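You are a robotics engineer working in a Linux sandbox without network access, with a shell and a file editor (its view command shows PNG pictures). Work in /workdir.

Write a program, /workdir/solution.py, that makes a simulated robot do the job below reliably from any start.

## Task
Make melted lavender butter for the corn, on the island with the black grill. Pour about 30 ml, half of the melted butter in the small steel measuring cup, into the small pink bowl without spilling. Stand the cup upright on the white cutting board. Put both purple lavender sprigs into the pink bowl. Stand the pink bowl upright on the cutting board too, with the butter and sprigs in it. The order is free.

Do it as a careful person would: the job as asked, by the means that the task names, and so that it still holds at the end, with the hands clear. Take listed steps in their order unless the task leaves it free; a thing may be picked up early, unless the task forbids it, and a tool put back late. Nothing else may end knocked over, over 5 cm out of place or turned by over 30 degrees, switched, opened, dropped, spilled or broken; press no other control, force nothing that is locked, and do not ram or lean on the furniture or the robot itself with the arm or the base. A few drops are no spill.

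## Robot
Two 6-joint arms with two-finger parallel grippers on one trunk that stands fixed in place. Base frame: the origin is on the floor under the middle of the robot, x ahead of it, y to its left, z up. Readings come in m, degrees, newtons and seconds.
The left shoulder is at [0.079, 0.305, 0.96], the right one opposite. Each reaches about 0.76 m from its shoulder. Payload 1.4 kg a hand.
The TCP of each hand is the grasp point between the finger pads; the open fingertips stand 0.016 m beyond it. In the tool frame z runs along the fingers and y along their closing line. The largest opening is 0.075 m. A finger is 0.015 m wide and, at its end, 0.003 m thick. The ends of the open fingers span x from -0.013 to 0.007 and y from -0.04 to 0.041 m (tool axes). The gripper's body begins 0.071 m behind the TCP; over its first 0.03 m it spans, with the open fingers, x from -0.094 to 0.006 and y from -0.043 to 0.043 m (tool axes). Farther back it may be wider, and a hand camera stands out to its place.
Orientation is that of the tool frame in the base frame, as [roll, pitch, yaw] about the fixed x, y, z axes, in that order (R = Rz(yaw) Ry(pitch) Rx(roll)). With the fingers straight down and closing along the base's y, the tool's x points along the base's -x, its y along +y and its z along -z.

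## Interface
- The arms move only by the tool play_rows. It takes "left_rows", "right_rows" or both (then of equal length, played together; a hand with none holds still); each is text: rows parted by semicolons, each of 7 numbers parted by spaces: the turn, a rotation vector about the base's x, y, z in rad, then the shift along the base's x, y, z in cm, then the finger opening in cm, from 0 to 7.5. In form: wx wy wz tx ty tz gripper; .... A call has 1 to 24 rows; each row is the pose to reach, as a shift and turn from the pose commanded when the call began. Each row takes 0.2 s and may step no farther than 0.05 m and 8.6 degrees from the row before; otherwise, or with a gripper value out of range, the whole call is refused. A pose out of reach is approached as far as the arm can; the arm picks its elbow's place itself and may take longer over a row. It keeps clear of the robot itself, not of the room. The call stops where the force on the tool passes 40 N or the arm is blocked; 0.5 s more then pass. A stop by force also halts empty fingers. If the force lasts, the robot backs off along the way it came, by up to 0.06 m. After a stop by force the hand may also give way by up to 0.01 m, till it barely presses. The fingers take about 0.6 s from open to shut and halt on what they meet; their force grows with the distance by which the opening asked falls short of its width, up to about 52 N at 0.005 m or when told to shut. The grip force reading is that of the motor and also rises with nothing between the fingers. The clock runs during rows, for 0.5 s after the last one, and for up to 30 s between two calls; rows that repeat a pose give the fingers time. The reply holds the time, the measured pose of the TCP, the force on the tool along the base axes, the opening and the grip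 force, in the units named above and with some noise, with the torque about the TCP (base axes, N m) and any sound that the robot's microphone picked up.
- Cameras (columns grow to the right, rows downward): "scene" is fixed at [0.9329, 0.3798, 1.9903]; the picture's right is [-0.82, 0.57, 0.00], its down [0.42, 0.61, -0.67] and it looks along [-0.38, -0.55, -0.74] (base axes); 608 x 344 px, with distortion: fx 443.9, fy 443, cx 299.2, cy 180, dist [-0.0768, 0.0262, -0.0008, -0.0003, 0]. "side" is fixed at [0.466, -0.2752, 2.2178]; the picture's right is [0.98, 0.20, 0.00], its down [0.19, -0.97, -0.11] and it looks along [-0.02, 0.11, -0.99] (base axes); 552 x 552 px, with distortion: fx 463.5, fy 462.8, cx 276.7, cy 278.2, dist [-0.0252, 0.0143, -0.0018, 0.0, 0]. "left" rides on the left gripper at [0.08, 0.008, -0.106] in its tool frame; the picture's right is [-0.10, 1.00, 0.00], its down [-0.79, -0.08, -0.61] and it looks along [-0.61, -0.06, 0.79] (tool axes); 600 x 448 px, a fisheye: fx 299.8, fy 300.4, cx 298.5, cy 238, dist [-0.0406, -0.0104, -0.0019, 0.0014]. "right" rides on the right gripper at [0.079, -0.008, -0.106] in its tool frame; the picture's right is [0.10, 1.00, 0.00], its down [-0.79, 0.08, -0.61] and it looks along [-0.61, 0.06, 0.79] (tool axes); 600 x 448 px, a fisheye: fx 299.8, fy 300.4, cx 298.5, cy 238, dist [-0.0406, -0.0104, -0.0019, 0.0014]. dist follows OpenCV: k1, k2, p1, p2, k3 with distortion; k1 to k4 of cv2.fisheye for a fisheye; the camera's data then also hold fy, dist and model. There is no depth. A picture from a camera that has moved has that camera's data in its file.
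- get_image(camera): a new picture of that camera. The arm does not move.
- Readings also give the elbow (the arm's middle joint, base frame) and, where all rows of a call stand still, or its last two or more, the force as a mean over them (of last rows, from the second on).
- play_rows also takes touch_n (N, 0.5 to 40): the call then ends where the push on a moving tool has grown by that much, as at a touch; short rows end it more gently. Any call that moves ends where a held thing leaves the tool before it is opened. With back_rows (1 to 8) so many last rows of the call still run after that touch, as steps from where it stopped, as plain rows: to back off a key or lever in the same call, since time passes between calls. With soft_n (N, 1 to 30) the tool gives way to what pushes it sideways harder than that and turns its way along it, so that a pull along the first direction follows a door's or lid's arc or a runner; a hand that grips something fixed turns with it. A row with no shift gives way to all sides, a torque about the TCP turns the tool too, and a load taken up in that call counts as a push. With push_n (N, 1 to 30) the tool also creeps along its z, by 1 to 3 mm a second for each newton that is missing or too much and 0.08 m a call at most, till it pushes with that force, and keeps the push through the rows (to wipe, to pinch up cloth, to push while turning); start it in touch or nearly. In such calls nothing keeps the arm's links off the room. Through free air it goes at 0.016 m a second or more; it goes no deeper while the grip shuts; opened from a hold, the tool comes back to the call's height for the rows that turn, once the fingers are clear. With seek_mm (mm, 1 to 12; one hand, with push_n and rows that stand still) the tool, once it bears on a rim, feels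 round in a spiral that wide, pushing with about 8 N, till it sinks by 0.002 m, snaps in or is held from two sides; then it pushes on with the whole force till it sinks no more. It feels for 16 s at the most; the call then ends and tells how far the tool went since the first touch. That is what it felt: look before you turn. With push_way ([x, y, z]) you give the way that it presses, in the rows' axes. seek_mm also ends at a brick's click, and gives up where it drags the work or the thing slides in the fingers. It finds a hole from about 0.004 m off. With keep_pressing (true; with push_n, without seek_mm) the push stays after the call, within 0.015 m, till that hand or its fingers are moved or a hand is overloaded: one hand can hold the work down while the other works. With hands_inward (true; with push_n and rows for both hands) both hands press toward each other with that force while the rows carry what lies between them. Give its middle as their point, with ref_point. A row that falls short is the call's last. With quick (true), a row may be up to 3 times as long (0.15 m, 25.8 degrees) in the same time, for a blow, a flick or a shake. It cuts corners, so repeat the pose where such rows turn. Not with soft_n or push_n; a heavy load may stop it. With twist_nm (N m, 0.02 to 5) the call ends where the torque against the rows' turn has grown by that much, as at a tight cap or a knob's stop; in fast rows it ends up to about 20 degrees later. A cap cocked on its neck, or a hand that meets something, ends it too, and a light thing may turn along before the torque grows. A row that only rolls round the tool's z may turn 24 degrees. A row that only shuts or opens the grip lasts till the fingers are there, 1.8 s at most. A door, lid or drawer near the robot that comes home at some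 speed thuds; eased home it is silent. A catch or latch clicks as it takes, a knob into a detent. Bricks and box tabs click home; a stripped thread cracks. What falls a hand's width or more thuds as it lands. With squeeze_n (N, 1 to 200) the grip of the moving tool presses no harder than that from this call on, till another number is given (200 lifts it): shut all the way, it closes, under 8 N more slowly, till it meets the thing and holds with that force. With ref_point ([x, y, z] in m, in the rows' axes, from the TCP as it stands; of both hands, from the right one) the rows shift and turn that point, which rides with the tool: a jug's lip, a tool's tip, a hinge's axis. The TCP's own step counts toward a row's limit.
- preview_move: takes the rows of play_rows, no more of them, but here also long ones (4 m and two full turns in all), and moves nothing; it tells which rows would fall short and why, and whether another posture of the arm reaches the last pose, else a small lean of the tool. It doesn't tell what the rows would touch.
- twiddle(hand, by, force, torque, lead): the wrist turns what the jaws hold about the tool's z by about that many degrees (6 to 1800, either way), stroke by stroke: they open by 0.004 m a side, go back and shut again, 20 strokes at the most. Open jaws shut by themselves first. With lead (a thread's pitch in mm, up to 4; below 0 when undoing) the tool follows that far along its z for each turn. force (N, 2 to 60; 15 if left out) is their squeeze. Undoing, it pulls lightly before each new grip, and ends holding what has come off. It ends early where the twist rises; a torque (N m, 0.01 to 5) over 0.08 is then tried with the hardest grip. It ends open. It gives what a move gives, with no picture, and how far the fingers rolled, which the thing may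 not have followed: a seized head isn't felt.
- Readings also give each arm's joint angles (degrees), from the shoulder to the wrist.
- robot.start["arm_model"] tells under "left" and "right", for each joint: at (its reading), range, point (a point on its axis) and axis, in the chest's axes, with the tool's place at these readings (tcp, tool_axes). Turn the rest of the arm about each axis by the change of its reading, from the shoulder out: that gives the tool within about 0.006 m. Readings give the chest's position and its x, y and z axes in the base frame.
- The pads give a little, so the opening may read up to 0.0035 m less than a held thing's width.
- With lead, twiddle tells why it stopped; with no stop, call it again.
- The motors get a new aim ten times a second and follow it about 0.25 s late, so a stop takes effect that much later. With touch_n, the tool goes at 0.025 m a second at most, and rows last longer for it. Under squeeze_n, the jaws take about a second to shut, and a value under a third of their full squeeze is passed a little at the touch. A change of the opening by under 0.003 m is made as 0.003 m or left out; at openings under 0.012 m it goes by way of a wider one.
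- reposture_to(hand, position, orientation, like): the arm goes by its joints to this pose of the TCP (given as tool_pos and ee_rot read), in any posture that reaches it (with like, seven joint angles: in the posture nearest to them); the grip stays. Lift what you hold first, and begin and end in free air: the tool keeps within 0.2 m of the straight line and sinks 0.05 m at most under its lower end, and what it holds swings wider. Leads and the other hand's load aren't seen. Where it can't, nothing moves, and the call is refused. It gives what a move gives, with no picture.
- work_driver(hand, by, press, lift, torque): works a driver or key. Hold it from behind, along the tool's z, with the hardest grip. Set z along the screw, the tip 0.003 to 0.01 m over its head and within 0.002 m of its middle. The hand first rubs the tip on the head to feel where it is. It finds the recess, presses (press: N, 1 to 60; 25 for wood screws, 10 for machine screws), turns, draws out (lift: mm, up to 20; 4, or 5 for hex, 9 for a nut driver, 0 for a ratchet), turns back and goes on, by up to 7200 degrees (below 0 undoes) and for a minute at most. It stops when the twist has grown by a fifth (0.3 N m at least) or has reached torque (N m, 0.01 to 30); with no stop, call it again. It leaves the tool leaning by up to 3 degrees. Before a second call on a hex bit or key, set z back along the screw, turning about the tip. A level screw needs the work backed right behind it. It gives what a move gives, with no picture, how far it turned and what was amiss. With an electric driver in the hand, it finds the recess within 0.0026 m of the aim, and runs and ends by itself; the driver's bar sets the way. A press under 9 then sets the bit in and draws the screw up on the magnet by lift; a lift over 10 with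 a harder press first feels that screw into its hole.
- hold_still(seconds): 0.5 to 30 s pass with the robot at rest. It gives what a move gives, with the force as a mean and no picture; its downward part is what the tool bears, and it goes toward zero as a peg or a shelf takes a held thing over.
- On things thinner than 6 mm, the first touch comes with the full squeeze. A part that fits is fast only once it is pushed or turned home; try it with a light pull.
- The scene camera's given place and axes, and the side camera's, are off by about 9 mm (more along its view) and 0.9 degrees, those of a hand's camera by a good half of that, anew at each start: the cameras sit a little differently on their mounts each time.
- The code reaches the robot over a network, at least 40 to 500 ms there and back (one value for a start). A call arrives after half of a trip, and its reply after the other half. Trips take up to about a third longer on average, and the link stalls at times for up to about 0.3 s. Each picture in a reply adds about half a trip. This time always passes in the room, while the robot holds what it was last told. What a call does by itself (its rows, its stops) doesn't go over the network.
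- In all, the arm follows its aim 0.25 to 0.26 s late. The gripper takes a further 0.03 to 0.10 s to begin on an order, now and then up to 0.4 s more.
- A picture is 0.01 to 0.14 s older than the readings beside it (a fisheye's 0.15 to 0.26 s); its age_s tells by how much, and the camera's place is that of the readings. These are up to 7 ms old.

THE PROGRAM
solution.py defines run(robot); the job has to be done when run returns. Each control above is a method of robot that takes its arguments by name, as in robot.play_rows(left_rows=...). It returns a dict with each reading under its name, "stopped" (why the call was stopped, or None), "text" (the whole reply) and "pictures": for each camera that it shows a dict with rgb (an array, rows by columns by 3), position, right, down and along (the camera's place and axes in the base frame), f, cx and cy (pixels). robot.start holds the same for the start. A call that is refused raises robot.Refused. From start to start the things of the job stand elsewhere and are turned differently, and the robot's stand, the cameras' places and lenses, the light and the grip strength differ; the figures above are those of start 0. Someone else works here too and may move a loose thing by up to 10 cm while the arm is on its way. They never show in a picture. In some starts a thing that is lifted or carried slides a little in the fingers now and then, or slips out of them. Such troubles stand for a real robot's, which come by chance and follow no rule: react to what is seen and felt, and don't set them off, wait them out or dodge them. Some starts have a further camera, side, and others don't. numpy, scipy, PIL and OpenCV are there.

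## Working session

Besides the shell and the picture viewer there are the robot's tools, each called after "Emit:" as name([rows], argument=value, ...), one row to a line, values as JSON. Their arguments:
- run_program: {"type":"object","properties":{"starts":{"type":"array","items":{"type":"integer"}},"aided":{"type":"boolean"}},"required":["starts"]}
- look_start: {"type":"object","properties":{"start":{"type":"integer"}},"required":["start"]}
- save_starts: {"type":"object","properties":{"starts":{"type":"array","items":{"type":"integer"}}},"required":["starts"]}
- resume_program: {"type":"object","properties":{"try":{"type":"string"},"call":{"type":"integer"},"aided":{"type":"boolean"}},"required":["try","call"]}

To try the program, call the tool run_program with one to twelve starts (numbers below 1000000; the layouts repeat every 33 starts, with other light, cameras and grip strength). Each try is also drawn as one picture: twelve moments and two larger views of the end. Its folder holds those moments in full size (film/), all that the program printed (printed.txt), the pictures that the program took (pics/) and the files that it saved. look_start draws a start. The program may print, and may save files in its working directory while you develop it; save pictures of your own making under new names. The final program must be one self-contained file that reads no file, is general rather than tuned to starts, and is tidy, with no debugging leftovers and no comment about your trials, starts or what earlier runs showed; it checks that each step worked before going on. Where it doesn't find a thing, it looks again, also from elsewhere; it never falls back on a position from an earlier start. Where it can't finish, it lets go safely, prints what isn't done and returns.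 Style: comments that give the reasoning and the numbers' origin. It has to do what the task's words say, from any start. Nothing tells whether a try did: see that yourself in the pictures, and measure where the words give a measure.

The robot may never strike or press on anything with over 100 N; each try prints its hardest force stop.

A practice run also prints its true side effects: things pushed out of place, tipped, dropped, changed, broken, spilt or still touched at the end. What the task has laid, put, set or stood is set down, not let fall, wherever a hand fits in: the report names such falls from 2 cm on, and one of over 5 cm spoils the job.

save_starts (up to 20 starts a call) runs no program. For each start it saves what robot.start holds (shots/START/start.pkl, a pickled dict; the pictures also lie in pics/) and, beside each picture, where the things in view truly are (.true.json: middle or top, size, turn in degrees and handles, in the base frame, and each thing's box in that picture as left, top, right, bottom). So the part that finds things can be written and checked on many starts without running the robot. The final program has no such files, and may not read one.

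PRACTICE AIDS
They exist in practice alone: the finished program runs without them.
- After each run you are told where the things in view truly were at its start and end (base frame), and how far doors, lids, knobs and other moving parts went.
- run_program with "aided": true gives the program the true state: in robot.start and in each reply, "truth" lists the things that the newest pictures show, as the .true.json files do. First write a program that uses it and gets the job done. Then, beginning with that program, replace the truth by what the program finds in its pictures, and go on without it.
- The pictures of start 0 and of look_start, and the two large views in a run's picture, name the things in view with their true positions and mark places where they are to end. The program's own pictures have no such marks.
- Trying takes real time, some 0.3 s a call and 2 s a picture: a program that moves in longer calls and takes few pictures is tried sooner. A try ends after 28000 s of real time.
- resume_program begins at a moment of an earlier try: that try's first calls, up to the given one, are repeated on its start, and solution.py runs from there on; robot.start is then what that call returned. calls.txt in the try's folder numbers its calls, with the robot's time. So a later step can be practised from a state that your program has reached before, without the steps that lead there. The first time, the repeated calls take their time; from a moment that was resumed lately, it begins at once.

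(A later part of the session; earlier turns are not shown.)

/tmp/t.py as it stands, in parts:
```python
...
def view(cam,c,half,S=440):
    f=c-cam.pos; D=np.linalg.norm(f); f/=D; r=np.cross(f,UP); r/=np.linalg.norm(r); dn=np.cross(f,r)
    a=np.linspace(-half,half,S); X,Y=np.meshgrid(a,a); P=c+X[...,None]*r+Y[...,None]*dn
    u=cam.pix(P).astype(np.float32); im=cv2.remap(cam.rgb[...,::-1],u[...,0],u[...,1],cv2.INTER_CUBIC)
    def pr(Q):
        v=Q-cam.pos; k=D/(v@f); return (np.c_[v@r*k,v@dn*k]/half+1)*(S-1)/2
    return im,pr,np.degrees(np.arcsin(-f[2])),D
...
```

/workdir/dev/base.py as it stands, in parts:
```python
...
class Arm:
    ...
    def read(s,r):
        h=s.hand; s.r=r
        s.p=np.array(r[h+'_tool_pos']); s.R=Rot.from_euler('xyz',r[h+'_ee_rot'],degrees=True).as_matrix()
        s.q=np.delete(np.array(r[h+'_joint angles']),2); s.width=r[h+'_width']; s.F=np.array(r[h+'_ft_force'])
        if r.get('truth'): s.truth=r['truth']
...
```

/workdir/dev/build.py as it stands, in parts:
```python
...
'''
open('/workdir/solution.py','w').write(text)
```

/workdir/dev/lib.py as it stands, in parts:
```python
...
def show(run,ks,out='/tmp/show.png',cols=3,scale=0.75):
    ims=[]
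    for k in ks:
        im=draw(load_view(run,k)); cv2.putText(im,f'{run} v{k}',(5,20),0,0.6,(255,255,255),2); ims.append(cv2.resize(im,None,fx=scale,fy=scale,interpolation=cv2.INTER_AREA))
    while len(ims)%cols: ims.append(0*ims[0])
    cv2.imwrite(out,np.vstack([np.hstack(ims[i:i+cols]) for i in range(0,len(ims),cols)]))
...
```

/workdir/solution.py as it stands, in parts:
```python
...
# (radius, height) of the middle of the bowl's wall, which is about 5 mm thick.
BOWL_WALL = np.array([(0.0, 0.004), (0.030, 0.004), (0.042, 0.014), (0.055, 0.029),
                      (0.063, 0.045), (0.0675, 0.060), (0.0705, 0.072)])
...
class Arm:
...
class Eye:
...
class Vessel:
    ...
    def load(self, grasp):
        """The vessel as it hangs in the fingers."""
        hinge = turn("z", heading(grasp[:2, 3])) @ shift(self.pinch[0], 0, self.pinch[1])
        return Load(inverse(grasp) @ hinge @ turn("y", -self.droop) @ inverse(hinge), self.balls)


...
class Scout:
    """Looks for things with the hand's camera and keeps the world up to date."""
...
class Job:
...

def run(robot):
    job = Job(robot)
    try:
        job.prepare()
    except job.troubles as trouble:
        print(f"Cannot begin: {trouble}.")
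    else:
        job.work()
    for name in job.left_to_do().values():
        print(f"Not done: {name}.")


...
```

Emit:
run_program(starts=[403,412,413,414,415,416,418,419,420,421,422,423])

```text
start 403: the program ran to its end; ended at 418 s after 223 calls; force stops 0; side effects: none; picture: runs/041_start403/film.png
truly, at the start (base frame, m): measuring cup middle [0.468, 0.447, 0.946], turned 163.0 degrees; small bowl middle [0.472, 0.735, 0.957], turned -87.0 degrees; cutting board top [0.716, 0.498, 0.924], turned 90.0 degrees; lavender sprig middle [0.327, 0.795, 0.924], turned -180.0 degrees; pink bowl top [0.472, 0.735, 0.927], turned -87.0 degrees; lavender sprig middle [0.316, 0.715, 0.924], turned 84.0 degrees; teaspoon middle [0.325, 0.567, 0.928], turned -83.0 degrees; jar cap middle [0.525, 0.291, 1.032], turned 117.0 degrees; lavender jar middle [0.525, 0.291, 0.976], turned 117.0 degrees; dish towel middle [0.449, 0.196, 0.938], its own corners [[0.524, 0.233, 0.934], [0.523, 0.162, 0.927], [0.542, 0.163, 0.939], [0.554, 0.21, 0.926]], 20% lying open
truly, at the end (base frame, m): measuring cup middle [0.634, 0.352, 0.95], turned 144.0 degrees; small bowl middle [0.652, 0.504, 0.961], turned -109.0 degrees; cutting board top [0.716, 0.498, 0.924], turned 90.0 degrees; lavender sprig middle [0.653, 0.521, 0.967], turned -139.0 degrees; pink bowl top [0.652, 0.504, 0.931], turned -109.0 degrees; lavender sprig middle [0.649, 0.505, 0.962], turned 46.0 degrees; cutting board middle [0.716, 0.498, 0.922], turned 89.0 degrees; jar cap middle [0.525, 0.291, 1.032], turned 117.0 degrees; lavender jar middle [0.525, 0.291, 0.976], turned 117.0 degrees; teaspoon middle [0.325, 0.567, 0.928], turned -83.0 degrees; chicken drumstick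 middle [0.579, 0.946, 1.066]; chicken thigh middle [0.652, 0.941, 1.065]; dish towel middle [0.449, 0.196, 0.938], its own corners [[0.524, 0.233, 0.934], [0.523, 0.162, 0.927], [0.542, 0.163, 0.939], [0.554, 0.21, 0.926]], 20% lying open; large mug middle [0.626, 0.14, 0.982], turned -54.0 degrees
truly, parts that move: left island drawer slides from 0 (shut) to 370 (open) mm: 0 at the start, 0 to 0 on the way, 0 at the end

start 412: the program ran to its end; ended at 588 s after 268 calls; force stops 0; side effects: none; picture: runs/041_start412/film.png
truly, at the start (base frame, m): measuring cup middle [0.467, -0.573, 0.946], turned 5.0 degrees; small bowl middle [0.484, -0.392, 0.957], turned 90.0 degrees; cutting board top [0.716, -0.602, 0.924], turned 90.0 degrees; lavender sprig middle [0.327, -0.305, 0.924], turned -180.0 degrees; pink bowl top [0.484, -0.392, 0.927], turned 90.0 degrees; lavender sprig middle [0.435, -0.283, 0.924], turned 179.0 degrees; teaspoon middle [0.325, -0.533, 0.928], turned -83.0 degrees; electric grill cord middle [0.449, 0.334, 0.93]; electric grill plug middle [0.4, 0.533, 1.015], turned 0.0 degrees; oil ramekin middle [0.55, 0.5, 0.943], turned 90.0 degrees; tongs middle [0.647, 0.235, 0.935], turned -170.0 degrees; corn cob middle [0.428, -0.102, 1.077], turned -90.0 degrees; chicken thigh middle [0.603, 0.018, 1.066]; corn cob middle [0.504, -0.074, 1.076], turned 90.0 degrees; grill plate middle [0.542, -0.072, 1.048], turned 90.0 degrees
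truly, at the end (base frame, m): measuring cup middle [0.676, -0.553, 0.95], turned 28.0 degrees; small bowl middle [0.659, -0.422, 0.961], turned 70.0 degrees; cutting board top [0.716, -0.602, 0.924], turned 90.0 degrees; lavender sprig middle [0.66, -0.423, 0.963], turned 174.0 degrees; pink bowl top [0.659, -0.422, 0.931], turned 70.0 degrees; lavender sprig middle [0.651, -0.429, 0.97], turned 80.0 degrees; electric grill cord middle [0.449, 0.334, 0.93]; electric grill plug middle [0.4, 0.533, 1.015], turned 0.0 degrees; cutting board middle [0.716, -0.602, 0.922], turned 89.0 degrees; teaspoon middle [0.325, -0.533, 0.928], turned -83.0 degrees; chicken drumstick middle [0.579, -0.154, 1.066]; oil ramekin middle [0.55, 0.5, 0.943], turned 90.0 degrees; jar cap middle [0.525, -0.809, 1.032], turned 117.0 degrees; chicken thigh middle [0.652, -0.159, 1.065]; lavender jar middle [0.525, -0.809, 0.976], turned 117.0 degrees; tongs middle [0.647, 0.235, 0.935], turned -170.0 degrees

start 413: the program ran to its end; ended at 437 s after 210 calls; force stops 0; side effects: none; picture: runs/041_start413/film.png
truly, at the start (base frame, m): measuring cup middle [0.459, -0.428, 0.946], turned 36.0 degrees; small bowl middle [0.484, -0.242, 0.957], turned 90.0 degrees; cutting board top [0.716, -0.452, 0.924], turned 90.0 degrees; lavender sprig middle [0.319, -0.183, 0.924], turned 43.0 degrees; pink bowl top [0.484, -0.242, 0.927], turned 90.0 degrees; lavender sprig middle [0.34, -0.254, 0.924], turned 180.0 degrees; teaspoon middle [0.325, -0.383, 0.928], turned -83.0 degrees; electric grill cord middle [0.449, 0.484, 0.93]; corn cob middle [0.428, 0.048, 1.077], turned -90.0 degrees; corn cob middle [0.504, 0.076, 1.076], turned 90.0 degrees; grill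 plate middle [0.542, 0.078, 1.048], turned 90.0 degrees; chicken thigh middle [0.603, 0.168, 1.066]; electric grill middle [0.542, 0.078, 0.98], turned 90.0 degrees; jar cap middle [0.525, -0.659, 1.032], turned 117.0 degrees; lavender jar middle [0.525, -0.659, 0.976], turned 117.0 degrees; tongs middle [0.647, 0.385, 0.935], turned -170.0 degrees
truly, at the end (base frame, m): measuring cup middle [0.672, -0.511, 0.95], turned 51.0 degrees; small bowl middle [0.669, -0.305, 0.961], turned 108.0 degrees; cutting board top [0.716, -0.452, 0.924], turned 90.0 degrees; lavender sprig middle [0.664, -0.314, 0.963], turned 17.0 degrees; pink bowl top [0.669, -0.305, 0.931], turned 108.0 degrees; lavender sprig middle [0.672, -0.298, 0.965], turned -154.0 degrees; chicken thigh middle [0.652, -0.009, 1.065]; chicken drumstick middle [0.579, -0.004, 1.066]; electric grill cord middle [0.449, 0.484, 0.93]; corn cob middle [0.428, 0.048, 1.077], turned -90.0 degrees; cutting board middle [0.716, -0.452, 0.922], turned 89.0 degrees; corn cob middle [0.504, 0.076, 1.076], turned 90.0 degrees; grill plate middle [0.542, 0.078, 1.048], turned 90.0 degrees; chicken drumstick middle [0.659, 0.102, 1.066]; chicken thigh middle [0.603, 0.168, 1.066]; electric grill middle [0.542, 0.078, 0.98], turned 90.0 degrees

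start 414: the program ran to its end; ended at 417 s after 236 calls; force stops 0; side effects: none; picture: runs/041_start414/film.png
truly, at the start (base frame, m): measuring cup middle [0.452, 0.533, 0.946], turned 85.0 degrees; small bowl middle [0.484, 0.708, 0.957], turned 90.0 degrees; cutting board top [0.716, 0.498, 0.924], turned 90.0 degrees; lavender sprig middle [0.341, 0.683, 0.924], turned 161.0 degrees; pink bowl top [0.484, 0.708, 0.927], turned 90.0 degrees; lavender sprig middle [0.347, 0.773, 0.924], turned 130.0 degrees; teaspoon middle [0.325, 0.567, 0.928], turned -83.0 degrees; jar cap middle [0.525, 0.291, 1.032], turned 117.0 degrees; lavender jar middle [0.525, 0.291, 0.976], turned 117.0 degrees; dish towel middle [0.449, 0.196, 0.938], its own corners [[0.524, 0.233, 0.934], [0.523, 0.162, 0.927], [0.542, 0.163, 0.939], [0.554, 0.21, 0.926]], 20% lying open
truly, at the end (base frame, m): measuring cup middle [0.704, 0.324, 0.95], turned 7.0 degrees; small bowl middle [0.651, 0.476, 0.961], turned 85.0 degrees; cutting board top [0.716, 0.498, 0.924], turned 90.0 degrees; lavender sprig middle [0.653, 0.47, 0.962], turned -169.0 degrees; pink bowl top [0.651, 0.476, 0.931], turned 85.0 degrees; lavender sprig middle [0.649, 0.478, 0.964], turned 11.0 degrees; jar cap middle [0.525, 0.291, 1.032], turned 117.0 degrees; lavender jar middle [0.525, 0.291, 0.976], turned 117.0 degrees; cutting board middle [0.716, 0.498, 0.922], turned 89.0 degrees; large mug middle [0.626, 0.14, 0.982], turned -54.0 degrees; dish towel middle [0.449, 0.196, 0.938], its own corners [[0.524, 0.233, 0.934], [0.523, 0.162, 0.927], [0.542, 0.163, 0.939], [0.554, 0.21, 0.926]], 20% lying open; teaspoon middle [0.325, 0.567, 0.928], turned -83.0 degrees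; rubber spatula middle [1.021, 0.45, 0.924], turned -180.0 degrees; left island drawer middle [0.936, 0.39, 0.776], slid to 0.0 (shut 0.0, open 0.37)
truly, parts that move: left island drawer slides from 0 (shut) to 370 (open) mm: 0 at the start, 0 to 0 on the way, 0 at the end

start 415: the program ran to its end; ended at 401 s after 204 calls; force stops 0; side effects: none; picture: runs/041_start415/film.png
truly, at the start (base frame, m): measuring cup middle [0.454, -0.366, 0.946], turned 147.0 degrees; small bowl middle [0.486, -0.159, 0.957], turned -89.0 degrees; cutting board top [0.716, -0.402, 0.924], turned 90.0 degrees; lavender sprig middle [0.337, -0.095, 0.924], turned -8.0 degrees; pink bowl top [0.486, -0.159, 0.927], turned -89.0 degrees; lavender sprig middle [0.349, -0.189, 0.924], turned -41.0 degrees; teaspoon middle [0.325, -0.333, 0.928], turned -83.0 degrees; electric grill cord middle [0.449, 0.534, 0.93]; corn cob middle [0.428, 0.098, 1.077], turned -90.0 degrees; jar cap middle [0.525, -0.609, 1.032], turned 117.0 degrees; lavender jar middle [0.525, -0.609, 0.976], turned 117.0 degrees; dish towel middle [0.449, -0.704, 0.938], its own corners [[0.524, -0.667, 0.934], [0.523, -0.738, 0.927], [0.542, -0.737, 0.939], [0.554, -0.69, 0.926]], 20% lying open; corn cob middle [0.504, 0.126, 1.076], turned 90.0 degrees; chicken thigh middle [0.603, 0.218, 1.066]; grill plate middle [0.542, 0.128, 1.048], turned 90.0 degrees; electric grill plug middle [0.4, 0.733, 1.015], turned 0.0 degrees
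truly, at the end (base frame, m): measuring cup middle [0.638, -0.476, 0.95], turned -161.0 degrees; small bowl middle [0.656, -0.273, 0.961], turned -132.0 degrees; cutting board top [0.716, -0.402, 0.924], turned 90.0 degrees; lavender sprig middle [0.658, -0.271, 0.962], turned -55.0 degrees; pink bowl top [0.656, -0.273, 0.931], turned -132.0 degrees; lavender sprig middle [0.655, -0.278, 0.97], turned 56.0 degrees; chicken drumstick middle [0.579, 0.046, 1.066]; chicken thigh middle [0.652, 0.041, 1.065]; cutting board middle [0.716, -0.402, 0.922], turned 89.0 degrees; teaspoon middle [0.325, -0.333, 0.928], turned -83.0 degrees; corn cob middle [0.504, 0.126, 1.076], turned 90.0 degrees; grill plate middle [0.542, 0.128, 1.048], turned 90.0 degrees; chicken drumstick middle [0.659, 0.152, 1.066]; corn cob middle [0.428, 0.098, 1.077], turned -90.0 degrees; electric grill plug middle [0.4, 0.733, 1.015], turned 0.0 degrees; electric grill middle [0.542, 0.128, 0.98], turned 90.0 degrees

start 416: the program ran to its end; ended at 410 s after 192 calls; force stops 0; side effects: none; picture: runs/041_start416/film.png
truly, at the start (base frame, m): measuring cup middle [0.433, 0.499, 0.946], turned -79.0 degrees; small bowl middle [0.484, 0.708, 0.957], turned 90.0 degrees; cutting board top [0.716, 0.498, 0.924], turned 90.0 degrees; lavender sprig middle [0.356, 0.817, 0.924], turned -171.0 degrees; pink bowl top [0.484, 0.708, 0.927], turned 90.0 degrees; lavender sprig middle [0.342, 0.731, 0.924], turned -20.0 degrees; teaspoon middle [0.325, 0.567, 0.928], turned -83.0 degrees; jar cap middle [0.525, 0.291, 1.032], turned 117.0 degrees; lavender jar middle [0.525, 0.291, 0.976], turned 117.0 degrees; dish towel middle [0.449, 0.196, 0.938], its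 own corners [[0.524, 0.233, 0.934], [0.523, 0.162, 0.927], [0.542, 0.163, 0.939], [0.554, 0.21, 0.926]], 20% lying open
truly, at the end (base frame, m): measuring cup middle [0.694, 0.3, 0.95], turned -96.0 degrees; small bowl middle [0.645, 0.47, 0.961], turned 58.0 degrees; cutting board top [0.716, 0.498, 0.924], turned 90.0 degrees; lavender sprig middle [0.651, 0.469, 0.969], turned -171.0 degrees; pink bowl top [0.645, 0.47, 0.931], turned 58.0 degrees; lavender sprig middle [0.648, 0.47, 0.964], turned -19.0 degrees; jar cap middle [0.525, 0.291, 1.032], turned 117.0 degrees; cutting board middle [0.716, 0.498, 0.922], turned 89.0 degrees; lavender jar middle [0.525, 0.291, 0.976], turned 117.0 degrees; large mug middle [0.626, 0.14, 0.982], turned -54.0 degrees; teaspoon middle [0.325, 0.567, 0.928], turned -83.0 degrees; dish towel middle [0.449, 0.196, 0.938], its own corners [[0.524, 0.233, 0.934], [0.523, 0.162, 0.927], [0.542, 0.163, 0.939], [0.554, 0.21, 0.926]], 20% lying open
truly, parts that move: left island drawer slides from 0 (shut) to 370 (open) mm: 0 at the start, 0 to 0 on the way, 0 at the end

start 418: the program ran to its end; ended at 360 s after 197 calls; force stops 0; side effects: none; picture: runs/041_start418/film.png
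truly, at the start (base frame, m): measuring cup middle [0.461, -0.446, 0.946], turned 134.0 degrees; small bowl middle [0.484, -0.242, 0.957], turned 90.0 degrees; cutting board top [0.716, -0.452, 0.924], turned 90.0 degrees; lavender sprig middle [0.345, -0.171, 0.924], turned -163.0 degrees; pink bowl top [0.484, -0.242, 0.927], turned 90.0 degrees; lavender sprig middle [0.344, -0.257, 0.924], turned -153.0 degrees; teaspoon middle [0.325, -0.383, 0.928], turned -83.0 degrees; electric grill cord middle [0.449, 0.484, 0.93]; corn cob middle [0.428, 0.048, 1.077], turned -90.0 degrees; corn cob middle [0.504, 0.076, 1.076], turned 90.0 degrees; grill plate middle [0.542, 0.078, 1.048], turned 90.0 degrees; chicken thigh middle [0.603, 0.168, 1.066]; electric grill middle [0.542, 0.078, 0.98], turned 90.0 degrees; jar cap middle [0.525, -0.659, 1.032], turned 117.0 degrees; lavender jar middle [0.525, -0.659, 0.976], turned 117.0 degrees; dish towel middle [0.449, -0.754, 0.938], its own corners [[0.524, -0.717, 0.934], [0.523, -0.788, 0.927], [0.542, -0.787, 0.939], [0.554, -0.74, 0.926]], 20% lying open
truly, at the end (base frame, m): measuring cup middle [0.634, -0.507, 0.95], turned 103.0 degrees; small bowl middle [0.67, -0.299, 0.961], turned 81.0 degrees; cutting board top [0.716, -0.452, 0.924], turned 90.0 degrees; lavender sprig middle [0.672, -0.298, 0.964], turned -178.0 degrees; pink bowl top [0.67, -0.299, 0.931], turned 81.0 degrees; lavender sprig middle [0.669, -0.293, 0.97], turned -101.0 degrees; chicken drumstick middle [0.579, -0.004, 1.066]; chicken thigh middle [0.652, -0.009, 1.065]; electric grill cord middle [0.449, 0.484, 0.93]; corn cob middle [0.428, 0.048, 1.077], turned -90.0 degrees; cutting board middle [0.716, -0.452, 0.922], turned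 89.0 degrees; corn cob middle [0.504, 0.076, 1.076], turned 90.0 degrees; grill plate middle [0.542, 0.078, 1.048], turned 90.0 degrees; chicken thigh middle [0.603, 0.168, 1.066]; chicken drumstick middle [0.659, 0.102, 1.066]; electric grill middle [0.542, 0.078, 0.98], turned 90.0 degrees

start 419: the program ran to its end; ended at 444 s after 219 calls; force stops 0; side effects: none; picture: runs/041_start419/film.png
truly, at the start (base frame, m): measuring cup middle [0.437, -0.209, 0.946], turned -71.0 degrees; small bowl middle [0.484, 0.008, 0.957], turned 90.0 degrees; cutting board top [0.716, -0.202, 0.924], turned 90.0 degrees; lavender sprig middle [0.387, 0.104, 0.924], turned -178.0 degrees; pink bowl top [0.484, 0.008, 0.927], turned 90.0 degrees; lavender sprig middle [0.334, 0.023, 0.924], turned -170.0 degrees; dish towel middle [0.449, -0.504, 0.938], its own corners [[0.524, -0.467, 0.934], [0.523, -0.538, 0.927], [0.542, -0.537, 0.939], [0.554, -0.49, 0.926]], 20% lying open; corn cob middle [0.428, 0.298, 1.077], turned -90.0 degrees; jar cap middle [0.525, -0.409, 1.032], turned 117.0 degrees; lavender jar middle [0.525, -0.409, 0.976], turned 117.0 degrees; corn cob middle [0.504, 0.326, 1.076], turned 90.0 degrees; grill plate middle [0.542, 0.328, 1.048], turned 90.0 degrees; electric grill middle [0.542, 0.328, 0.98], turned 90.0 degrees; electric grill cord middle [0.449, 0.734, 0.93]; chicken thigh middle [0.603, 0.418, 1.066]; teaspoon middle [0.325, -0.133, 0.928], turned -83.0 degrees
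truly, at the end (base frame, m): measuring cup middle [0.699, -0.352, 0.95], turned -50.0 degrees; small bowl middle [0.649, -0.167, 0.961], turned 70.0 degrees; cutting board top [0.716, -0.202, 0.924], turned 90.0 degrees; lavender sprig middle [0.661, -0.172, 0.97], turned -153.0 degrees; pink bowl top [0.649, -0.167, 0.931], turned 70.0 degrees; lavender sprig middle [0.651, -0.165, 0.965], turned 158.0 degrees; cutting board middle [0.716, -0.202, 0.922], turned 89.0 degrees; jar cap middle [0.525, -0.409, 1.032], turned 117.0 degrees; lavender jar middle [0.525, -0.409, 0.976], turned 117.0 degrees; teaspoon middle [0.325, -0.133, 0.928], turned -83.0 degrees; large mug middle [0.626, -0.56, 0.982], turned -54.0 degrees; dish towel middle [0.449, -0.504, 0.938], its own corners [[0.524, -0.467, 0.934], [0.523, -0.538, 0.927], [0.542, -0.537, 0.939], [0.554, -0.49, 0.926]], 20% lying open; rubber spatula middle [1.021, -0.25, 0.924], turned -180.0 degrees; corn cob middle [0.428, 0.298, 1.077], turned -90.0 degrees; chicken drumstick middle [0.579, 0.246, 1.066]; chicken thigh middle [0.652, 0.241, 1.065]
Could not put the sprigs into the bowl yet: the hand does not get at the sprig.
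Could not put the sprigs into the bowl yet: the hand does not get at the sprig.

start 420: the program ran to its end; ended at 378 s after 205 calls; force stops 0; side effects: none; picture: runs/041_start420/film.png
truly, at the start (base frame, m): measuring cup middle [0.504, -0.39, 0.946], turned -75.0 degrees; small bowl middle [0.484, -0.192, 0.957], turned 90.0 degrees; cutting board top [0.716, -0.402, 0.924], turned 90.0 degrees; lavender sprig middle [0.339, -0.113, 0.924], turned 4.0 degrees; pink bowl top [0.484, -0.192, 0.927], turned 90.0 degrees; lavender sprig middle [0.336, -0.157, 0.924], turned 3.0 degrees; teaspoon middle [0.325, -0.333, 0.928], turned -83.0 degrees; electric grill cord middle [0.449, 0.534, 0.93]; corn cob middle [0.428, 0.098, 1.077], turned -90.0 degrees; jar cap middle [0.525, -0.609, 1.032], turned 117.0 degrees; lavender jar middle [0.525, -0.609, 0.976], turned 117.0 degrees; dish towel middle [0.449, -0.704, 0.938], its own corners [[0.524, -0.667, 0.934], [0.523, -0.738, 0.927], [0.542, -0.737, 0.939], [0.554, -0.69, 0.926]], 20% lying open; corn cob middle [0.504, 0.126, 1.076], turned 90.0 degrees; chicken thigh middle [0.603, 0.218, 1.066]; grill plate middle [0.542, 0.128, 1.048], turned 90.0 degrees; electric grill plug middle [0.4, 0.733, 1.015], turned 0.0 degrees
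truly, at the end (base frame, m): measuring cup middle [0.665, -0.464, 0.95], turned -48.0 degrees; small bowl middle [0.671, -0.285, 0.961], turned 93.0 degrees; cutting board top [0.716, -0.402, 0.924], turned 90.0 degrees; lavender sprig middle [0.654, -0.289, 0.969], turned 69.0 degrees; pink bowl top [0.671, -0.285, 0.931], turned 93.0 degrees; lavender sprig middle [0.675, -0.284, 0.966], turned 9.0 degrees; electric grill cord middle [0.449, 0.534, 0.93]; cutting board middle [0.716, -0.402, 0.922], turned 89.0 degrees; corn cob middle [0.428, 0.098, 1.077], turned -90.0 degrees; corn cob middle [0.504, 0.126, 1.076], turned 90.0 degrees; chicken thigh middle [0.652, 0.041, 1.065]; jar cap middle [0.525, -0.609, 1.032], turned 117.0 degrees; chicken drumstick middle [0.579, 0.046, 1.066]; chicken thigh middle [0.603, 0.218, 1.066]; grill plate middle [0.542, 0.128, 1.048], turned 90.0 degrees; electric grill plug middle [0.4, 0.733, 1.015], turned 0.0 degrees

start 421: the program ran to its end; ended at 372 s after 203 calls; force stops 0; side effects: none; picture: runs/041_start421/film.png
truly, at the start (base frame, m): measuring cup middle [0.434, -0.393, 0.946], turned 92.0 degrees; small bowl middle [0.484, -0.192, 0.957], turned 90.0 degrees; cutting board top [0.716, -0.402, 0.924], turned 90.0 degrees; lavender sprig middle [0.329, -0.102, 0.924], turned 11.0 degrees; pink bowl top [0.484, -0.192, 0.927], turned 90.0 degrees; lavender sprig middle [0.334, -0.195, 0.924], turned 9.0 degrees; teaspoon middle [0.325, -0.333, 0.928], turned -83.0 degrees; electric grill cord middle [0.449, 0.534, 0.93]; corn cob middle [0.428, 0.098, 1.077], turned -90.0 degrees; jar cap middle [0.525, -0.609, 1.032], turned 117.0 degrees; lavender jar middle [0.525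, -0.609, 0.976], turned 117.0 degrees; corn cob middle [0.504, 0.126, 1.076], turned 90.0 degrees; dish towel middle [0.449, -0.704, 0.938], its own corners [[0.524, -0.667, 0.934], [0.523, -0.738, 0.927], [0.542, -0.737, 0.939], [0.554, -0.69, 0.926]], 20% lying open; chicken thigh middle [0.603, 0.218, 1.066]; grill plate middle [0.542, 0.128, 1.048], turned 90.0 degrees; electric grill plug middle [0.4, 0.733, 1.015], turned 0.0 degrees
truly, at the end (base frame, m): measuring cup middle [0.656, -0.481, 0.95], turned 98.0 degrees; small bowl middle [0.668, -0.311, 0.961], turned -3.0 degrees; cutting board top [0.716, -0.402, 0.924], turned 90.0 degrees; lavender sprig middle [0.675, -0.307, 0.966], turned -86.0 degrees; pink bowl top [0.668, -0.311, 0.931], turned -3.0 degrees; lavender sprig middle [0.665, -0.296, 0.967], turned -115.0 degrees; cutting board middle [0.716, -0.402, 0.922], turned 89.0 degrees; electric grill cord middle [0.449, 0.534, 0.93]; corn cob middle [0.428, 0.098, 1.077], turned -90.0 degrees; jar cap middle [0.525, -0.609, 1.032], turned 117.0 degrees; corn cob middle [0.504, 0.126, 1.076], turned 90.0 degrees; chicken thigh middle [0.652, 0.041, 1.065]; chicken drumstick middle [0.579, 0.046, 1.066]; chicken thigh middle [0.603, 0.218, 1.066]; grill plate middle [0.542, 0.128, 1.048], turned 90.0 degrees; lavender jar middle [0.525, -0.609, 0.976], turned 117.0 degrees

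start 422: the program ran to its end; ended at 424 s after 227 calls; force stops 0; side effects: none; picture: runs/041_start422/film.png
truly, at the start (base frame, m): measuring cup middle [0.492, -0.152, 0.946], turned -57.0 degrees; small bowl middle [0.534, 0.058, 0.957], turned 90.0 degrees; cutting board top [0.766, -0.152, 0.924], turned 90.0 degrees; lavender sprig middle [0.453, 0.165, 0.924], turned 179.0 degrees; pink bowl top [0.534, 0.058, 0.927], turned 90.0 degrees; lavender sprig middle [0.39, 0.076, 0.924], turned -7.0 degrees; corn cob middle [0.478, 0.348, 1.077], turned -90.0 degrees; corn cob middle [0.554, 0.376, 1.076], turned 90.0 degrees; dish towel middle [0.499, -0.454, 0.938], its own corners [[0.574, -0.417, 0.934], [0.573, -0.488, 0.927], [0.592, -0.487, 0.939], [0.604, -0.44, 0.926]], 20% lying open; grill plate middle [0.592, 0.378, 1.048], turned 90.0 degrees; electric grill middle [0.592, 0.378, 0.98], turned 90.0 degrees; chicken drumstick middle [0.629, 0.296, 1.066]; jar cap middle [0.575, -0.359, 1.032], turned 117.0 degrees; lavender jar middle [0.575, -0.359, 0.976], turned 117.0 degrees; teaspoon middle [0.375, -0.083, 0.928], turned -83.0 degrees; chicken thigh middle [0.653, 0.468, 1.066]
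truly, at the end (base frame, m): measuring cup middle [0.739, -0.304, 0.95], turned -8.0 degrees; small bowl middle [0.699, -0.144, 0.961], turned 93.0 degrees; cutting board top [0.766, -0.152, 0.924], turned 90.0 degrees; lavender sprig middle [0.708, -0.143, 0.972], turned -163.0 degrees; pink bowl top [0.699, -0.144, 0.931], turned 93.0 degrees; lavender sprig middle [0.699, -0.14, 0.964], turned 4.0 degrees; jar cap middle [0.575, -0.359, 1.032], turned 117.0 degrees; lavender jar middle [0.575, -0.359, 0.976], turned 117.0 degrees; cutting board middle [0.766, -0.152, 0.922], turned 89.0 degrees; large mug middle [0.676, -0.51, 0.982], turned -54.0 degrees; dish towel middle [0.499, -0.454, 0.938], its own corners [[0.574, -0.417, 0.934], [0.573, -0.488, 0.927], [0.592, -0.487, 0.939], [0.604, -0.44, 0.926]], 20% lying open; teaspoon middle [0.375, -0.083, 0.928], turned -83.0 degrees; rubber spatula middle [1.071, -0.2, 0.924], turned -180.0 degrees; corn cob middle [0.478, 0.348, 1.077], turned -90.0 degrees

start 423: the program ran to its end; ended at 563 s after 260 calls; force stops 0; side effects: none; picture: runs/041_start423/film.png
truly, at the start (base frame, m): measuring cup middle [0.521, -0.139, 0.946], turned -32.0 degrees; small bowl middle [0.534, 0.058, 0.957], turned 90.0 degrees; cutting board top [0.766, -0.152, 0.924], turned 90.0 degrees; lavender sprig middle [0.443, 0.171, 0.924], turned 0.0 degrees; pink bowl top [0.534, 0.058, 0.927], turned 90.0 degrees; lavender sprig middle [0.397, 0.088, 0.924], turned 40.0 degrees; corn cob middle [0.478, 0.348, 1.077], turned -90.0 degrees; corn cob middle [0.554, 0.376, 1.076], turned 90.0 degrees; dish towel middle [0.499, -0.454, 0.938], its own corners [[0.574, -0.417, 0.934], [0.573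, -0.488, 0.927], [0.592, -0.487, 0.939], [0.604, -0.44, 0.926]], 20% lying open; grill plate middle [0.592, 0.378, 1.048], turned 90.0 degrees; electric grill middle [0.592, 0.378, 0.98], turned 90.0 degrees; chicken drumstick middle [0.629, 0.296, 1.066]; jar cap middle [0.575, -0.359, 1.032], turned 117.0 degrees; lavender jar middle [0.575, -0.359, 0.976], turned 117.0 degrees; teaspoon middle [0.375, -0.083, 0.928], turned -83.0 degrees; chicken thigh middle [0.653, 0.468, 1.066]
truly, at the end (base frame, m): measuring cup middle [0.729, -0.178, 0.95], turned -37.0 degrees; small bowl middle [0.725, -0.307, 0.961], turned 65.0 degrees; cutting board top [0.766, -0.152, 0.924], turned 90.0 degrees; lavender sprig middle [0.715, -0.312, 0.963], turned 13.0 degrees; pink bowl top [0.725, -0.307, 0.931], turned 65.0 degrees; lavender sprig middle [0.725, -0.296, 0.963], turned 59.0 degrees; jar cap middle [0.575, -0.359, 1.032], turned 117.0 degrees; lavender jar middle [0.575, -0.359, 0.976], turned 117.0 degrees; large mug middle [0.676, -0.51, 0.982], turned -54.0 degrees; cutting board middle [0.766, -0.152, 0.922], turned 89.0 degrees; dish towel middle [0.499, -0.454, 0.938], its own corners [[0.574, -0.417, 0.934], [0.573, -0.488, 0.927], [0.592, -0.487, 0.939], [0.604, -0.44, 0.926]], 20% lying open; rubber spatula middle [1.071, -0.2, 0.924], turned -180.0 degrees
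Could not put the sprigs into the bowl yet: the fingers hold nothing.
```

```bash
cd /workdir; for s in 412 423; do echo == $s; sed -n '/STEP move_sprig/,$p' runs/041_start$s/log.txt | grep -vE "low look|at grasp|width|stood|lifted|miss" | cut -c1-150 | head -36; done
cp solution.py /tmp/sol_041.py; cat > dev/harness.py <<'E'
"""python3 dev/harness.py RUN VIEW 'code': appends a run() that restores the state saved with that view."""
import pickle,sys,numpy as np,os
run,k,code=sys.argv[1],int(sys.argv[2]),sys.argv[3]
os.system('python3 /workdir/dev/build.py')
d=pickle.load(open(f'/workdir/runs/{run}/my_v{k:03d}.pkl','rb'))
L=lambda a:'np.array('+repr(np.asarray(a).round(5).tolist())+')'
name='right' if d['side']==1 else 'left'
t=open('/workdir/solution.py').read()+f'''
def run(robot):
    job=Job(robot); w=job.world
    w.board={L(d['board'])}; w.grill={L(d['grill'])}; w.posts=list({L(d['posts'])}); w.edge=w.board[0]-0.42; w.unsure=False
    w.at={{{', '.join(repr(n)+':'+L(p) for n,p in d['at'].items())}}}
    w.sprigs=list({L(d['sprigs'])})
    job.arm=arm=Arm(robot,{name!r},w); arm.offsets={L(d['offsets'])}
    robot.start['pictures']=robot.get_image(camera={name!r})['pictures']
    job.eye=Eye(robot,arm); job.eye.mount={L(d['mount'])}; job.scout=Scout(job.eye); job.scout.handle_known=True
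    LOAD={L(d['load']) if d['load'] is not None else None}
'''+''.join('    '+l+'\n' for l in code.split('\n'))
open('/workdir/solution.py','w').write(t)
E
grep -n "get_image" runs/040_start403/calls.txt | sed -n 28,30p
python3 dev/harness.py 040_start403 28 'job.poured=30; arm.opening=0; arm.load=Load(LOAD,SPRIG_BALLS); job.pinch=w.sprigs[0]@inverse(LOAD)
job.scout.spot(BOWL,job.eye.look())
try: job.lay_sprig()
except Trouble as e: print(e); job.recover(); job.eye.look()
job.work()'
```

```text
== 412
[300s cpu 58 v30] STEP move_sprig
[306s cpu 61 v31] hover sprig [0. 0. 0.] 0.0 0.0127 along skew pitch lean [-7.  0. 10. -0.] None
[323s cpu 62 v32] pressed [ 0.0007  0.0001 -0.0007]
[331s cpu 62 v32] tight 0.0058
[331s cpu 62 v32] draw [0. 0. 0.]
[336s cpu 63 v32] over 0.0896
[338s cpu 63 v33] release 0.018 0.0058
[351s cpu 64 v34] lines [0.9794 0.175 ]
[351s cpu 64 v34] STEP move_sprig
[358s cpu 65 v35] not seen from hover
[416s cpu 81 v42] hover sprig [0.0001 0.0014 0.    ] 0.0 0.0161 along skew pitch lean [ 25.   0.  36. -25.] [0.0169 0.0363 0.    ]
[430s cpu 81 v43] pressed [-0.0018 -0.0019  0.0006]
[434s cpu 81 v43] raked [0.0013 0.0207 0.0014]
[455s cpu 86 v46] now at [0.0031 0.0187 0.    ] 4.0
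[455s cpu 86 v46] STEP move_sprig
[462s cpu 87 v47] not seen from hover
[469s cpu 88 v48] hover sprig [-0.003   0.0015  0.    ] 0.0 0.008 along skew pitch lean [19.  0. 40. -0.] None
[484s cpu 88 v49] pressed [-0.0038  0.0006 -0.0008]
[492s cpu 88 v49] tight 0.0056
[492s cpu 88 v49] draw [0. 0. 0.]
[499s cpu 88 v49] over 0.0868
[500s cpu 89 v50] release 0.018 0.0056
[516s cpu 89 v51] lines [0.8571 0.7347]
[516s cpu 89 v51] STEP move_bowl
[520s cpu 90 v52] hover bowl [-0.0003 -0.0012  0.0008] 0.0
[524s cpu 90 v53] grasp -135.0 0.0139
[539s cpu 90 v53] place bowl 0.016 [ 0.6422 -0.424 ] 0.075
[558s cpu 90 v54] STEP inspect
[587s cpu 94 v59] lines [1.     0.8177]
[587s cpu 94 v59] inspect [ 0.71   -0.6013 -1.    ] {'cup': (array([ 0.6319, -0.5728,  0.9261]), 0.071), 'bowl': (array([ 0.6524, -0.4237,  0.9254]), 
== 423
[260s cpu 52 v24] STEP move_sprig
[267s cpu 52 v25] hover sprig [0.0011 0.0057 0.    ] 4.0 0.0171 along skew pitch lean [ 7.  0. 20. -0.] None
[283s cpu 53 v26] pressed [-0.0034 -0.0013  0.0039]
[290s cpu 53 v26] tight 0.0057
[290s cpu 53 v26] draw [0. 0. 0.]
[300s cpu 57 v26] over 0.0925
[301s cpu 57 v27] release 0.018 0.0057
[317s cpu 58 v28] lines [1.    0.549]
[317s cpu 58 v28] STEP move_sprig
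[325s cpu 59 v29] hover sprig [0.0075 0.0015 0.    ] 0.0 0.0052 along skew pitch lean [-25.   0.  37. -20.] [ 0.   -0.04  0.  ]
[341s cpu 60 v30] pressed [0.0004 0.0002 0.0053]
[344s cpu 60 v30] raked [ 0.0019 -0.0083  0.0034]
[352s cpu 62 v31] now at [-0.0029 -0.0195  0.    ] 8.0
[352s cpu 62 v31] STEP move_sprig
[357s cpu 63 v32] hover sprig [ 0.     -0.0025  0.    ] 0.0 0.0101 along skew pitch lean [-7.  0. 40. -8.] None
[376s cpu 64 v33] pressed [0.0007 0.0013 0.007 ]
[383s cpu 64 v33] tight 0.0007
[383s cpu 64 v33] TROUBLE the fingers hold nothing
[388s cpu 64 v33] STEP move_sprig
[391s cpu 65 v34] hover sprig [-0.0009  0.0109  0.    ] 0.0 -0.0003 along skew pitch lean [-7.  0. 40. -8.] None
[395s cpu 66 v35] hover sprig [ 0.0004 -0.0014  0.    ] 0.0 0.0144 along skew pitch lean [-25.   0.  38. -15.] [ 0.   -0.04  0.  ]
[412s cpu 66 v36] pressed [0.0029 0.0026 0.0056]
[416s cpu 66 v36] raked [ 0.0052 -0.0092  0.0042]
[424s cpu 67 v37] now at [ 0.0036 -0.0212  0.    ] 12.0
[424s cpu 67 v37] STEP move_sprig
[429s cpu 68 v38] hover sprig [-0.0006 -0.0039  0.    ] 0.0 0.0094 along skew pitch lean [-7.  0. 40. -0.] None
[444s cpu 68 v39] pressed [0.0006 0.0009 0.0052]
[452s cpu 68 v39] tight 0.0051
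[452s cpu 68 v39] draw [0. 0. 0.]
[458s cpu 68 v39] over 0.0895
[459s cpu 68 v40] release 0.018 0.0051
[474s cpu 69 v41] lines [0.93   0.6651]
[474s cpu 69 v41] STEP move_bowl
[482s cpu 69 v42] hover bowl [-0.0011  0.006   0.0012] 0.0
[486s cpu 70 v43] grasp 150.0 0.012
[504s cpu 70 v43] place bowl 0.022 [ 0.6908 -0.3183] 0.09
119:119 241.5 s get_image
133:133 266.9 s get_image
142:142 280.2 s get_image
```

Emit:
resume_program(try="040_start403", call=133)

```text
start 403: the program ran to its end; ended at 868 s after 380 calls; force stops 0; side effects: none; picture: runs/042_start403/film.png
truly, at the start (base frame, m): measuring cup middle [0.468, 0.447, 0.946], turned 163.0 degrees; small bowl middle [0.472, 0.735, 0.957], turned -87.0 degrees; cutting board top [0.716, 0.498, 0.924], turned 90.0 degrees; lavender sprig middle [0.327, 0.795, 0.924], turned -180.0 degrees; pink bowl top [0.472, 0.735, 0.927], turned -87.0 degrees; lavender sprig middle [0.316, 0.715, 0.924], turned 84.0 degrees; teaspoon middle [0.325, 0.567, 0.928], turned -83.0 degrees; jar cap middle [0.525, 0.291, 1.032], turned 117.0 degrees; lavender jar middle [0.525, 0.291, 0.976], turned 117.0 degrees; dish towel middle [0.449, 0.196, 0.938], its own corners [[0.524, 0.233, 0.934], [0.523, 0.162, 0.927], [0.542, 0.163, 0.939], [0.554, 0.21, 0.926]], 20% lying open
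truly, at the end (base frame, m): measuring cup middle [0.636, 0.379, 0.95], turned 140.0 degrees; small bowl middle [0.662, 0.529, 0.961], turned -103.0 degrees; cutting board top [0.716, 0.498, 0.924], turned 90.0 degrees; lavender sprig middle [0.325, 0.747, 0.924], turned 172.0 degrees; pink bowl top [0.662, 0.529, 0.931], turned -103.0 degrees; lavender sprig middle [0.309, 0.682, 0.924], turned 79.0 degrees; jar cap middle [0.525, 0.291, 1.032], turned 117.0 degrees; lavender jar middle [0.525, 0.291, 0.976], turned 117.0 degrees; cutting board middle [0.716, 0.498, 0.922], turned 89.0 degrees; large mug middle [0.626, 0.14, 0.982], turned -54.0 degrees; dish towel middle [0.449, 0.196, 0.938], its own corners [[0.524, 0.233, 0.934], [0.523, 0.162, 0.927], [0.542, 0.163, 0.939], [0.554, 0.21, 0.926]], 20% lying open; teaspoon middle [0.325, 0.567, 0.928], turned -83.0 degrees
truly, parts that move: left island drawer slides from 0 (shut) to 370 (open) mm: 0 at the start, 0 to 0 on the way, 0 at the end
the bowl does not stay in its place
Could not put the sprigs into the bowl yet: the bowl does not stay in its place.
Could not put the sprigs into the bowl yet: the bowl does not stay in its place.
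Could not put the sprigs into the bowl yet: the sprig does not stay in its place.
Could not put the sprigs into the bowl yet: the sprig does not stay in its place.
Could not put the sprigs into the bowl yet: the sprig does not stay in its place.
```

```bash
cd /workdir; cut -c1-170 runs/042_start403/log.txt | grep -vE "at grasp|width|stood|lifted|miss" | head -100
```

```text
[270s cpu 1 v1] over 0.0925
[271s cpu 1 v2] bowl not seen under sprig
[275s cpu 2 v3] hover bowl [ 0.0024 -0.0026  0.0025]
[278s cpu 2 v3] over 0.0994
[279s cpu 2 v4] bowl not seen under sprig
[283s cpu 3 v5] hover bowl [-0.0006  0.0026 -0.001 ]
[288s cpu 3 v5] over 0.0957
[289s cpu 4 v6] bowl not seen under sprig
[293s cpu 5 v7] hover bowl [ 0.0006 -0.0028  0.0008]
[297s cpu 5 v7] over 0.0982
[298s cpu 6 v8] bowl not seen under sprig
[303s cpu 7 v9] hover bowl [-0.0009  0.0016 -0.0007]
[308s cpu 7 v9] over 0.1
[309s cpu 8 v10] bowl not seen under sprig
[313s cpu 8 v11] hover bowl [0.0011 0.0006 0.0005]
[328s cpu 8 v12] STEP move_sprig
[330s cpu 9 v13] hover sprig [ 0.0036 -0.0033  0.    ] 0.1064 0.0221 along skew pitch lean [ 5.  0. 40. -0.] None
[334s cpu 9 v14] low look sprig True [0.0033 0.0012 0.    ] 0.0
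[341s cpu 9 v14] pressed [ 0.0046 -0.0022  0.0041]
[347s cpu 9 v14] tight 0.0054
[347s cpu 10 v14] draw [0. 0. 0.]
[353s cpu 10 v14] over 0.0891
[354s cpu 11 v15] bowl not seen under sprig
[359s cpu 12 v16] hover bowl [ 0.0004 -0.003  -0.0005]
[362s cpu 12 v16] over 0.092
[363s cpu 12 v17] bowl not seen under sprig
[366s cpu 13 v18] hover bowl [-0.0029 -0.0005 -0.0007]
[369s cpu 13 v18] over 0.103
[371s cpu 14 v19] bowl not seen under sprig
[374s cpu 15 v20] hover bowl [0.0016 0.001  0.0006]
[377s cpu 15 v20] over 0.0999
[378s cpu 15 v21] bowl not seen under sprig
[382s cpu 16 v22] hover bowl [-0.0054 -0.0029 -0.0003]
[385s cpu 16 v22] over 0.0898
[386s cpu 17 v23] bowl not seen under sprig
[391s cpu 18 v24] hover bowl [ 0.0015 -0.0004 -0.0002]
[391s cpu 18 v24] TROUBLE the bowl does not stay in its place
[403s cpu 18 v24] STEP move_sprig
[405s cpu 18 v25] not seen from hover
[435s cpu 23 v30] hover sprig [-0.0038 -0.0008 -0.0036] 4.4434 0.0247 along skew pitch lean [ 6.  0. 30. -0.] None
[438s cpu 24 v31] low look sprig True [0.0047 0.0015 0.    ] 4.0
[446s cpu 24 v31] pressed [ 0.0025 -0.0001  0.0042]
[452s cpu 24 v31] tight 0.0054
[452s cpu 24 v31] draw [0. 0. 0.]
[460s cpu 26 v31] over 0.0942
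[461s cpu 26 v32] bowl not seen under sprig
[465s cpu 27 v33] hover bowl [-0.0005  0.001   0.0007]
[469s cpu 27 v33] over 0.0995
[470s cpu 28 v34] bowl not seen under sprig
[474s cpu 28 v35] hover bowl [0.0012 0.0002 0.0001]
[478s cpu 29 v35] over 0.0968
[479s cpu 29 v36] bowl not seen under sprig
[483s cpu 30 v37] hover bowl [-0.0016  0.0018 -0.0008]
[486s cpu 30 v37] over 0.0962
[487s cpu 30 v38] bowl not seen under sprig
[492s cpu 31 v39] hover bowl [-0.0045 -0.0014  0.0039]
[496s cpu 32 v39] over 0.1003
[497s cpu 32 v40] bowl not seen under sprig
[501s cpu 33 v41] hover bowl [ 0.0052 -0.0002 -0.0039]
[501s cpu 33 v41] TROUBLE the bowl does not stay in its place
[514s cpu 33 v41] STEP move_bowl
[518s cpu 34 v42] not seen from hover
[524s cpu 35 v43] hover bowl [ 0.001  -0.0027  0.0012] 0.0
[527s cpu 35 v44] low look bowl True [0. 0. 0.] 0.0
[527s cpu 35 v44] grasp 165.0 0.012
[543s cpu 35 v44] place bowl 0.022 [0.674  0.5419] 0.09
[561s cpu 35 v45] STEP move_sprig
[567s cpu 36 v46] not seen from hover
[618s cpu 43 v55] hover sprig [ 0.0702 -0.0052 -0.0047] 95.888 -0.36 along skew pitch lean [18.  0. 30. -0.] None
[624s cpu 44 v56] hover sprig [0.0105 0.0007 0.    ] 4.0 0.0201 along skew pitch lean [-0.  0. -0. 25.] [0.   0.07 0.  ]
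[628s cpu 44 v57] low look sprig True [-0.012  -0.0015  0.    ] 0.0
[632s cpu 45 v58] hover sprig [0.006  0.0015 0.    ] 0.0 0.0201 along skew pitch lean [-0.  0. -0. 25.] [0.   0.07 0.  ]
[636s cpu 45 v59] low look sprig True [-0.009  -0.0015  0.    ] 0.0
[643s cpu 45 v59] pressed [-0.0016 -0.0014  0.0072]
[646s cpu 45 v59] raked [-0.0054  0.0464  0.0047]
[652s cpu 46 v60] now at [0.0194 0.0512 0.    ] 20.0
[652s cpu 46 v60] STEP move_sprig
[663s cpu 47 v61] hover sprig [-0.0197  0.0003  0.    ] 0.0 0.0224 along skew pitch lean [-37.   0.   9. -20.] [-0.0169 -0.0363  0.    ]
[667s cpu 48 v62] low look sprig True [0.0018 0.001  0.    ] 0.0
[674s cpu 48 v62] pressed [-0.001  -0.0021  0.0036]
[677s cpu 48 v62] raked [-0.001  -0.004   0.0032]
[683s cpu 49 v63] now at [ 0.0014 -0.0061  0.    ] 12.0
[683s cpu 49 v63] STEP move_sprig
[687s cpu 50 v64] not seen from hover
[698s cpu 51 v66] hover sprig [-0.0007 -0.0022  0.    ] 0.0 0.0015 along skew pitch lean [ 6.  0. 30. -8.] None
[701s cpu 51 v67] low look sprig True [-0.012   0.0022  0.    ] 0.0
[714s cpu 54 v68] hover sprig [ 0.0143 -0.0003  0.    ] 0.0 0.0218 along skew pitch lean [-0.  0. -0. 20.] [0.   0.07 0.  ]
[718s cpu 54 v69] low look sprig True [0.014  0.0664 0.    ] 92.0
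[726s cpu 55 v70] hover sprig [ 0.0718 -0.0109  0.    ] 88.0 -0.36 along skew pitch lean [-6.  0. 30. -0.] None
[733s cpu 56 v71] hover sprig [0.0046 0.0023 0.    ] 4.0 0.0218 along skew pitch lean [-0.  0. -0. 20.] [-0.0296  0.0634  0.    ]
[737s cpu 57 v72] low look sprig True [-0.0184  0.001   0.    ] 0.0
[743s cpu 59 v73] hover sprig [0.0123 0.0012 0.    ] 0.0 0.0218 along skew pitch lean [-0.  0. -0. 20.] [0.   0.07 0.  ]
[747s cpu 59 v74] low look sprig True [0.0145 0.0664 0.    ] 92.0
[749s cpu 59 v74] TROUBLE the sprig does not stay in its place
[750s cpu 59 v74] STEP move_sprig
[756s cpu 60 v75] hover sprig [ 0.0718 -0.0109  0.    ] 88.0 -0.36 along skew pitch lean [18.  0. 30. -0.] None
[763s cpu 62 v76] hover sprig [0.0045 0.0038 0.    ] 4.0 0.0218 along skew pitch lean [-0.  0. -0. 20.] [-0.0296  0.0634  0.    ]
[767s cpu 62 v77] low look sprig True [-0.013   0.0002  0.    ] 0.0
[772s cpu 64 v78] hover sprig [0.0109 0.0018 0.    ] 0.0 0.0218 along skew pitch lean [-0.  0. -0. 20.] [-0.0296  0.0634  0.    ]
[776s cpu 64 v79] low look sprig True [0.0104 0.0644 0.    ] 92.0
```

```bash
cd /workdir/dev; python3 -c "
from lib import *
show('042_start403',[0,1,2,14,55,56,67,68,71])"
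```

```text
(no output)
```

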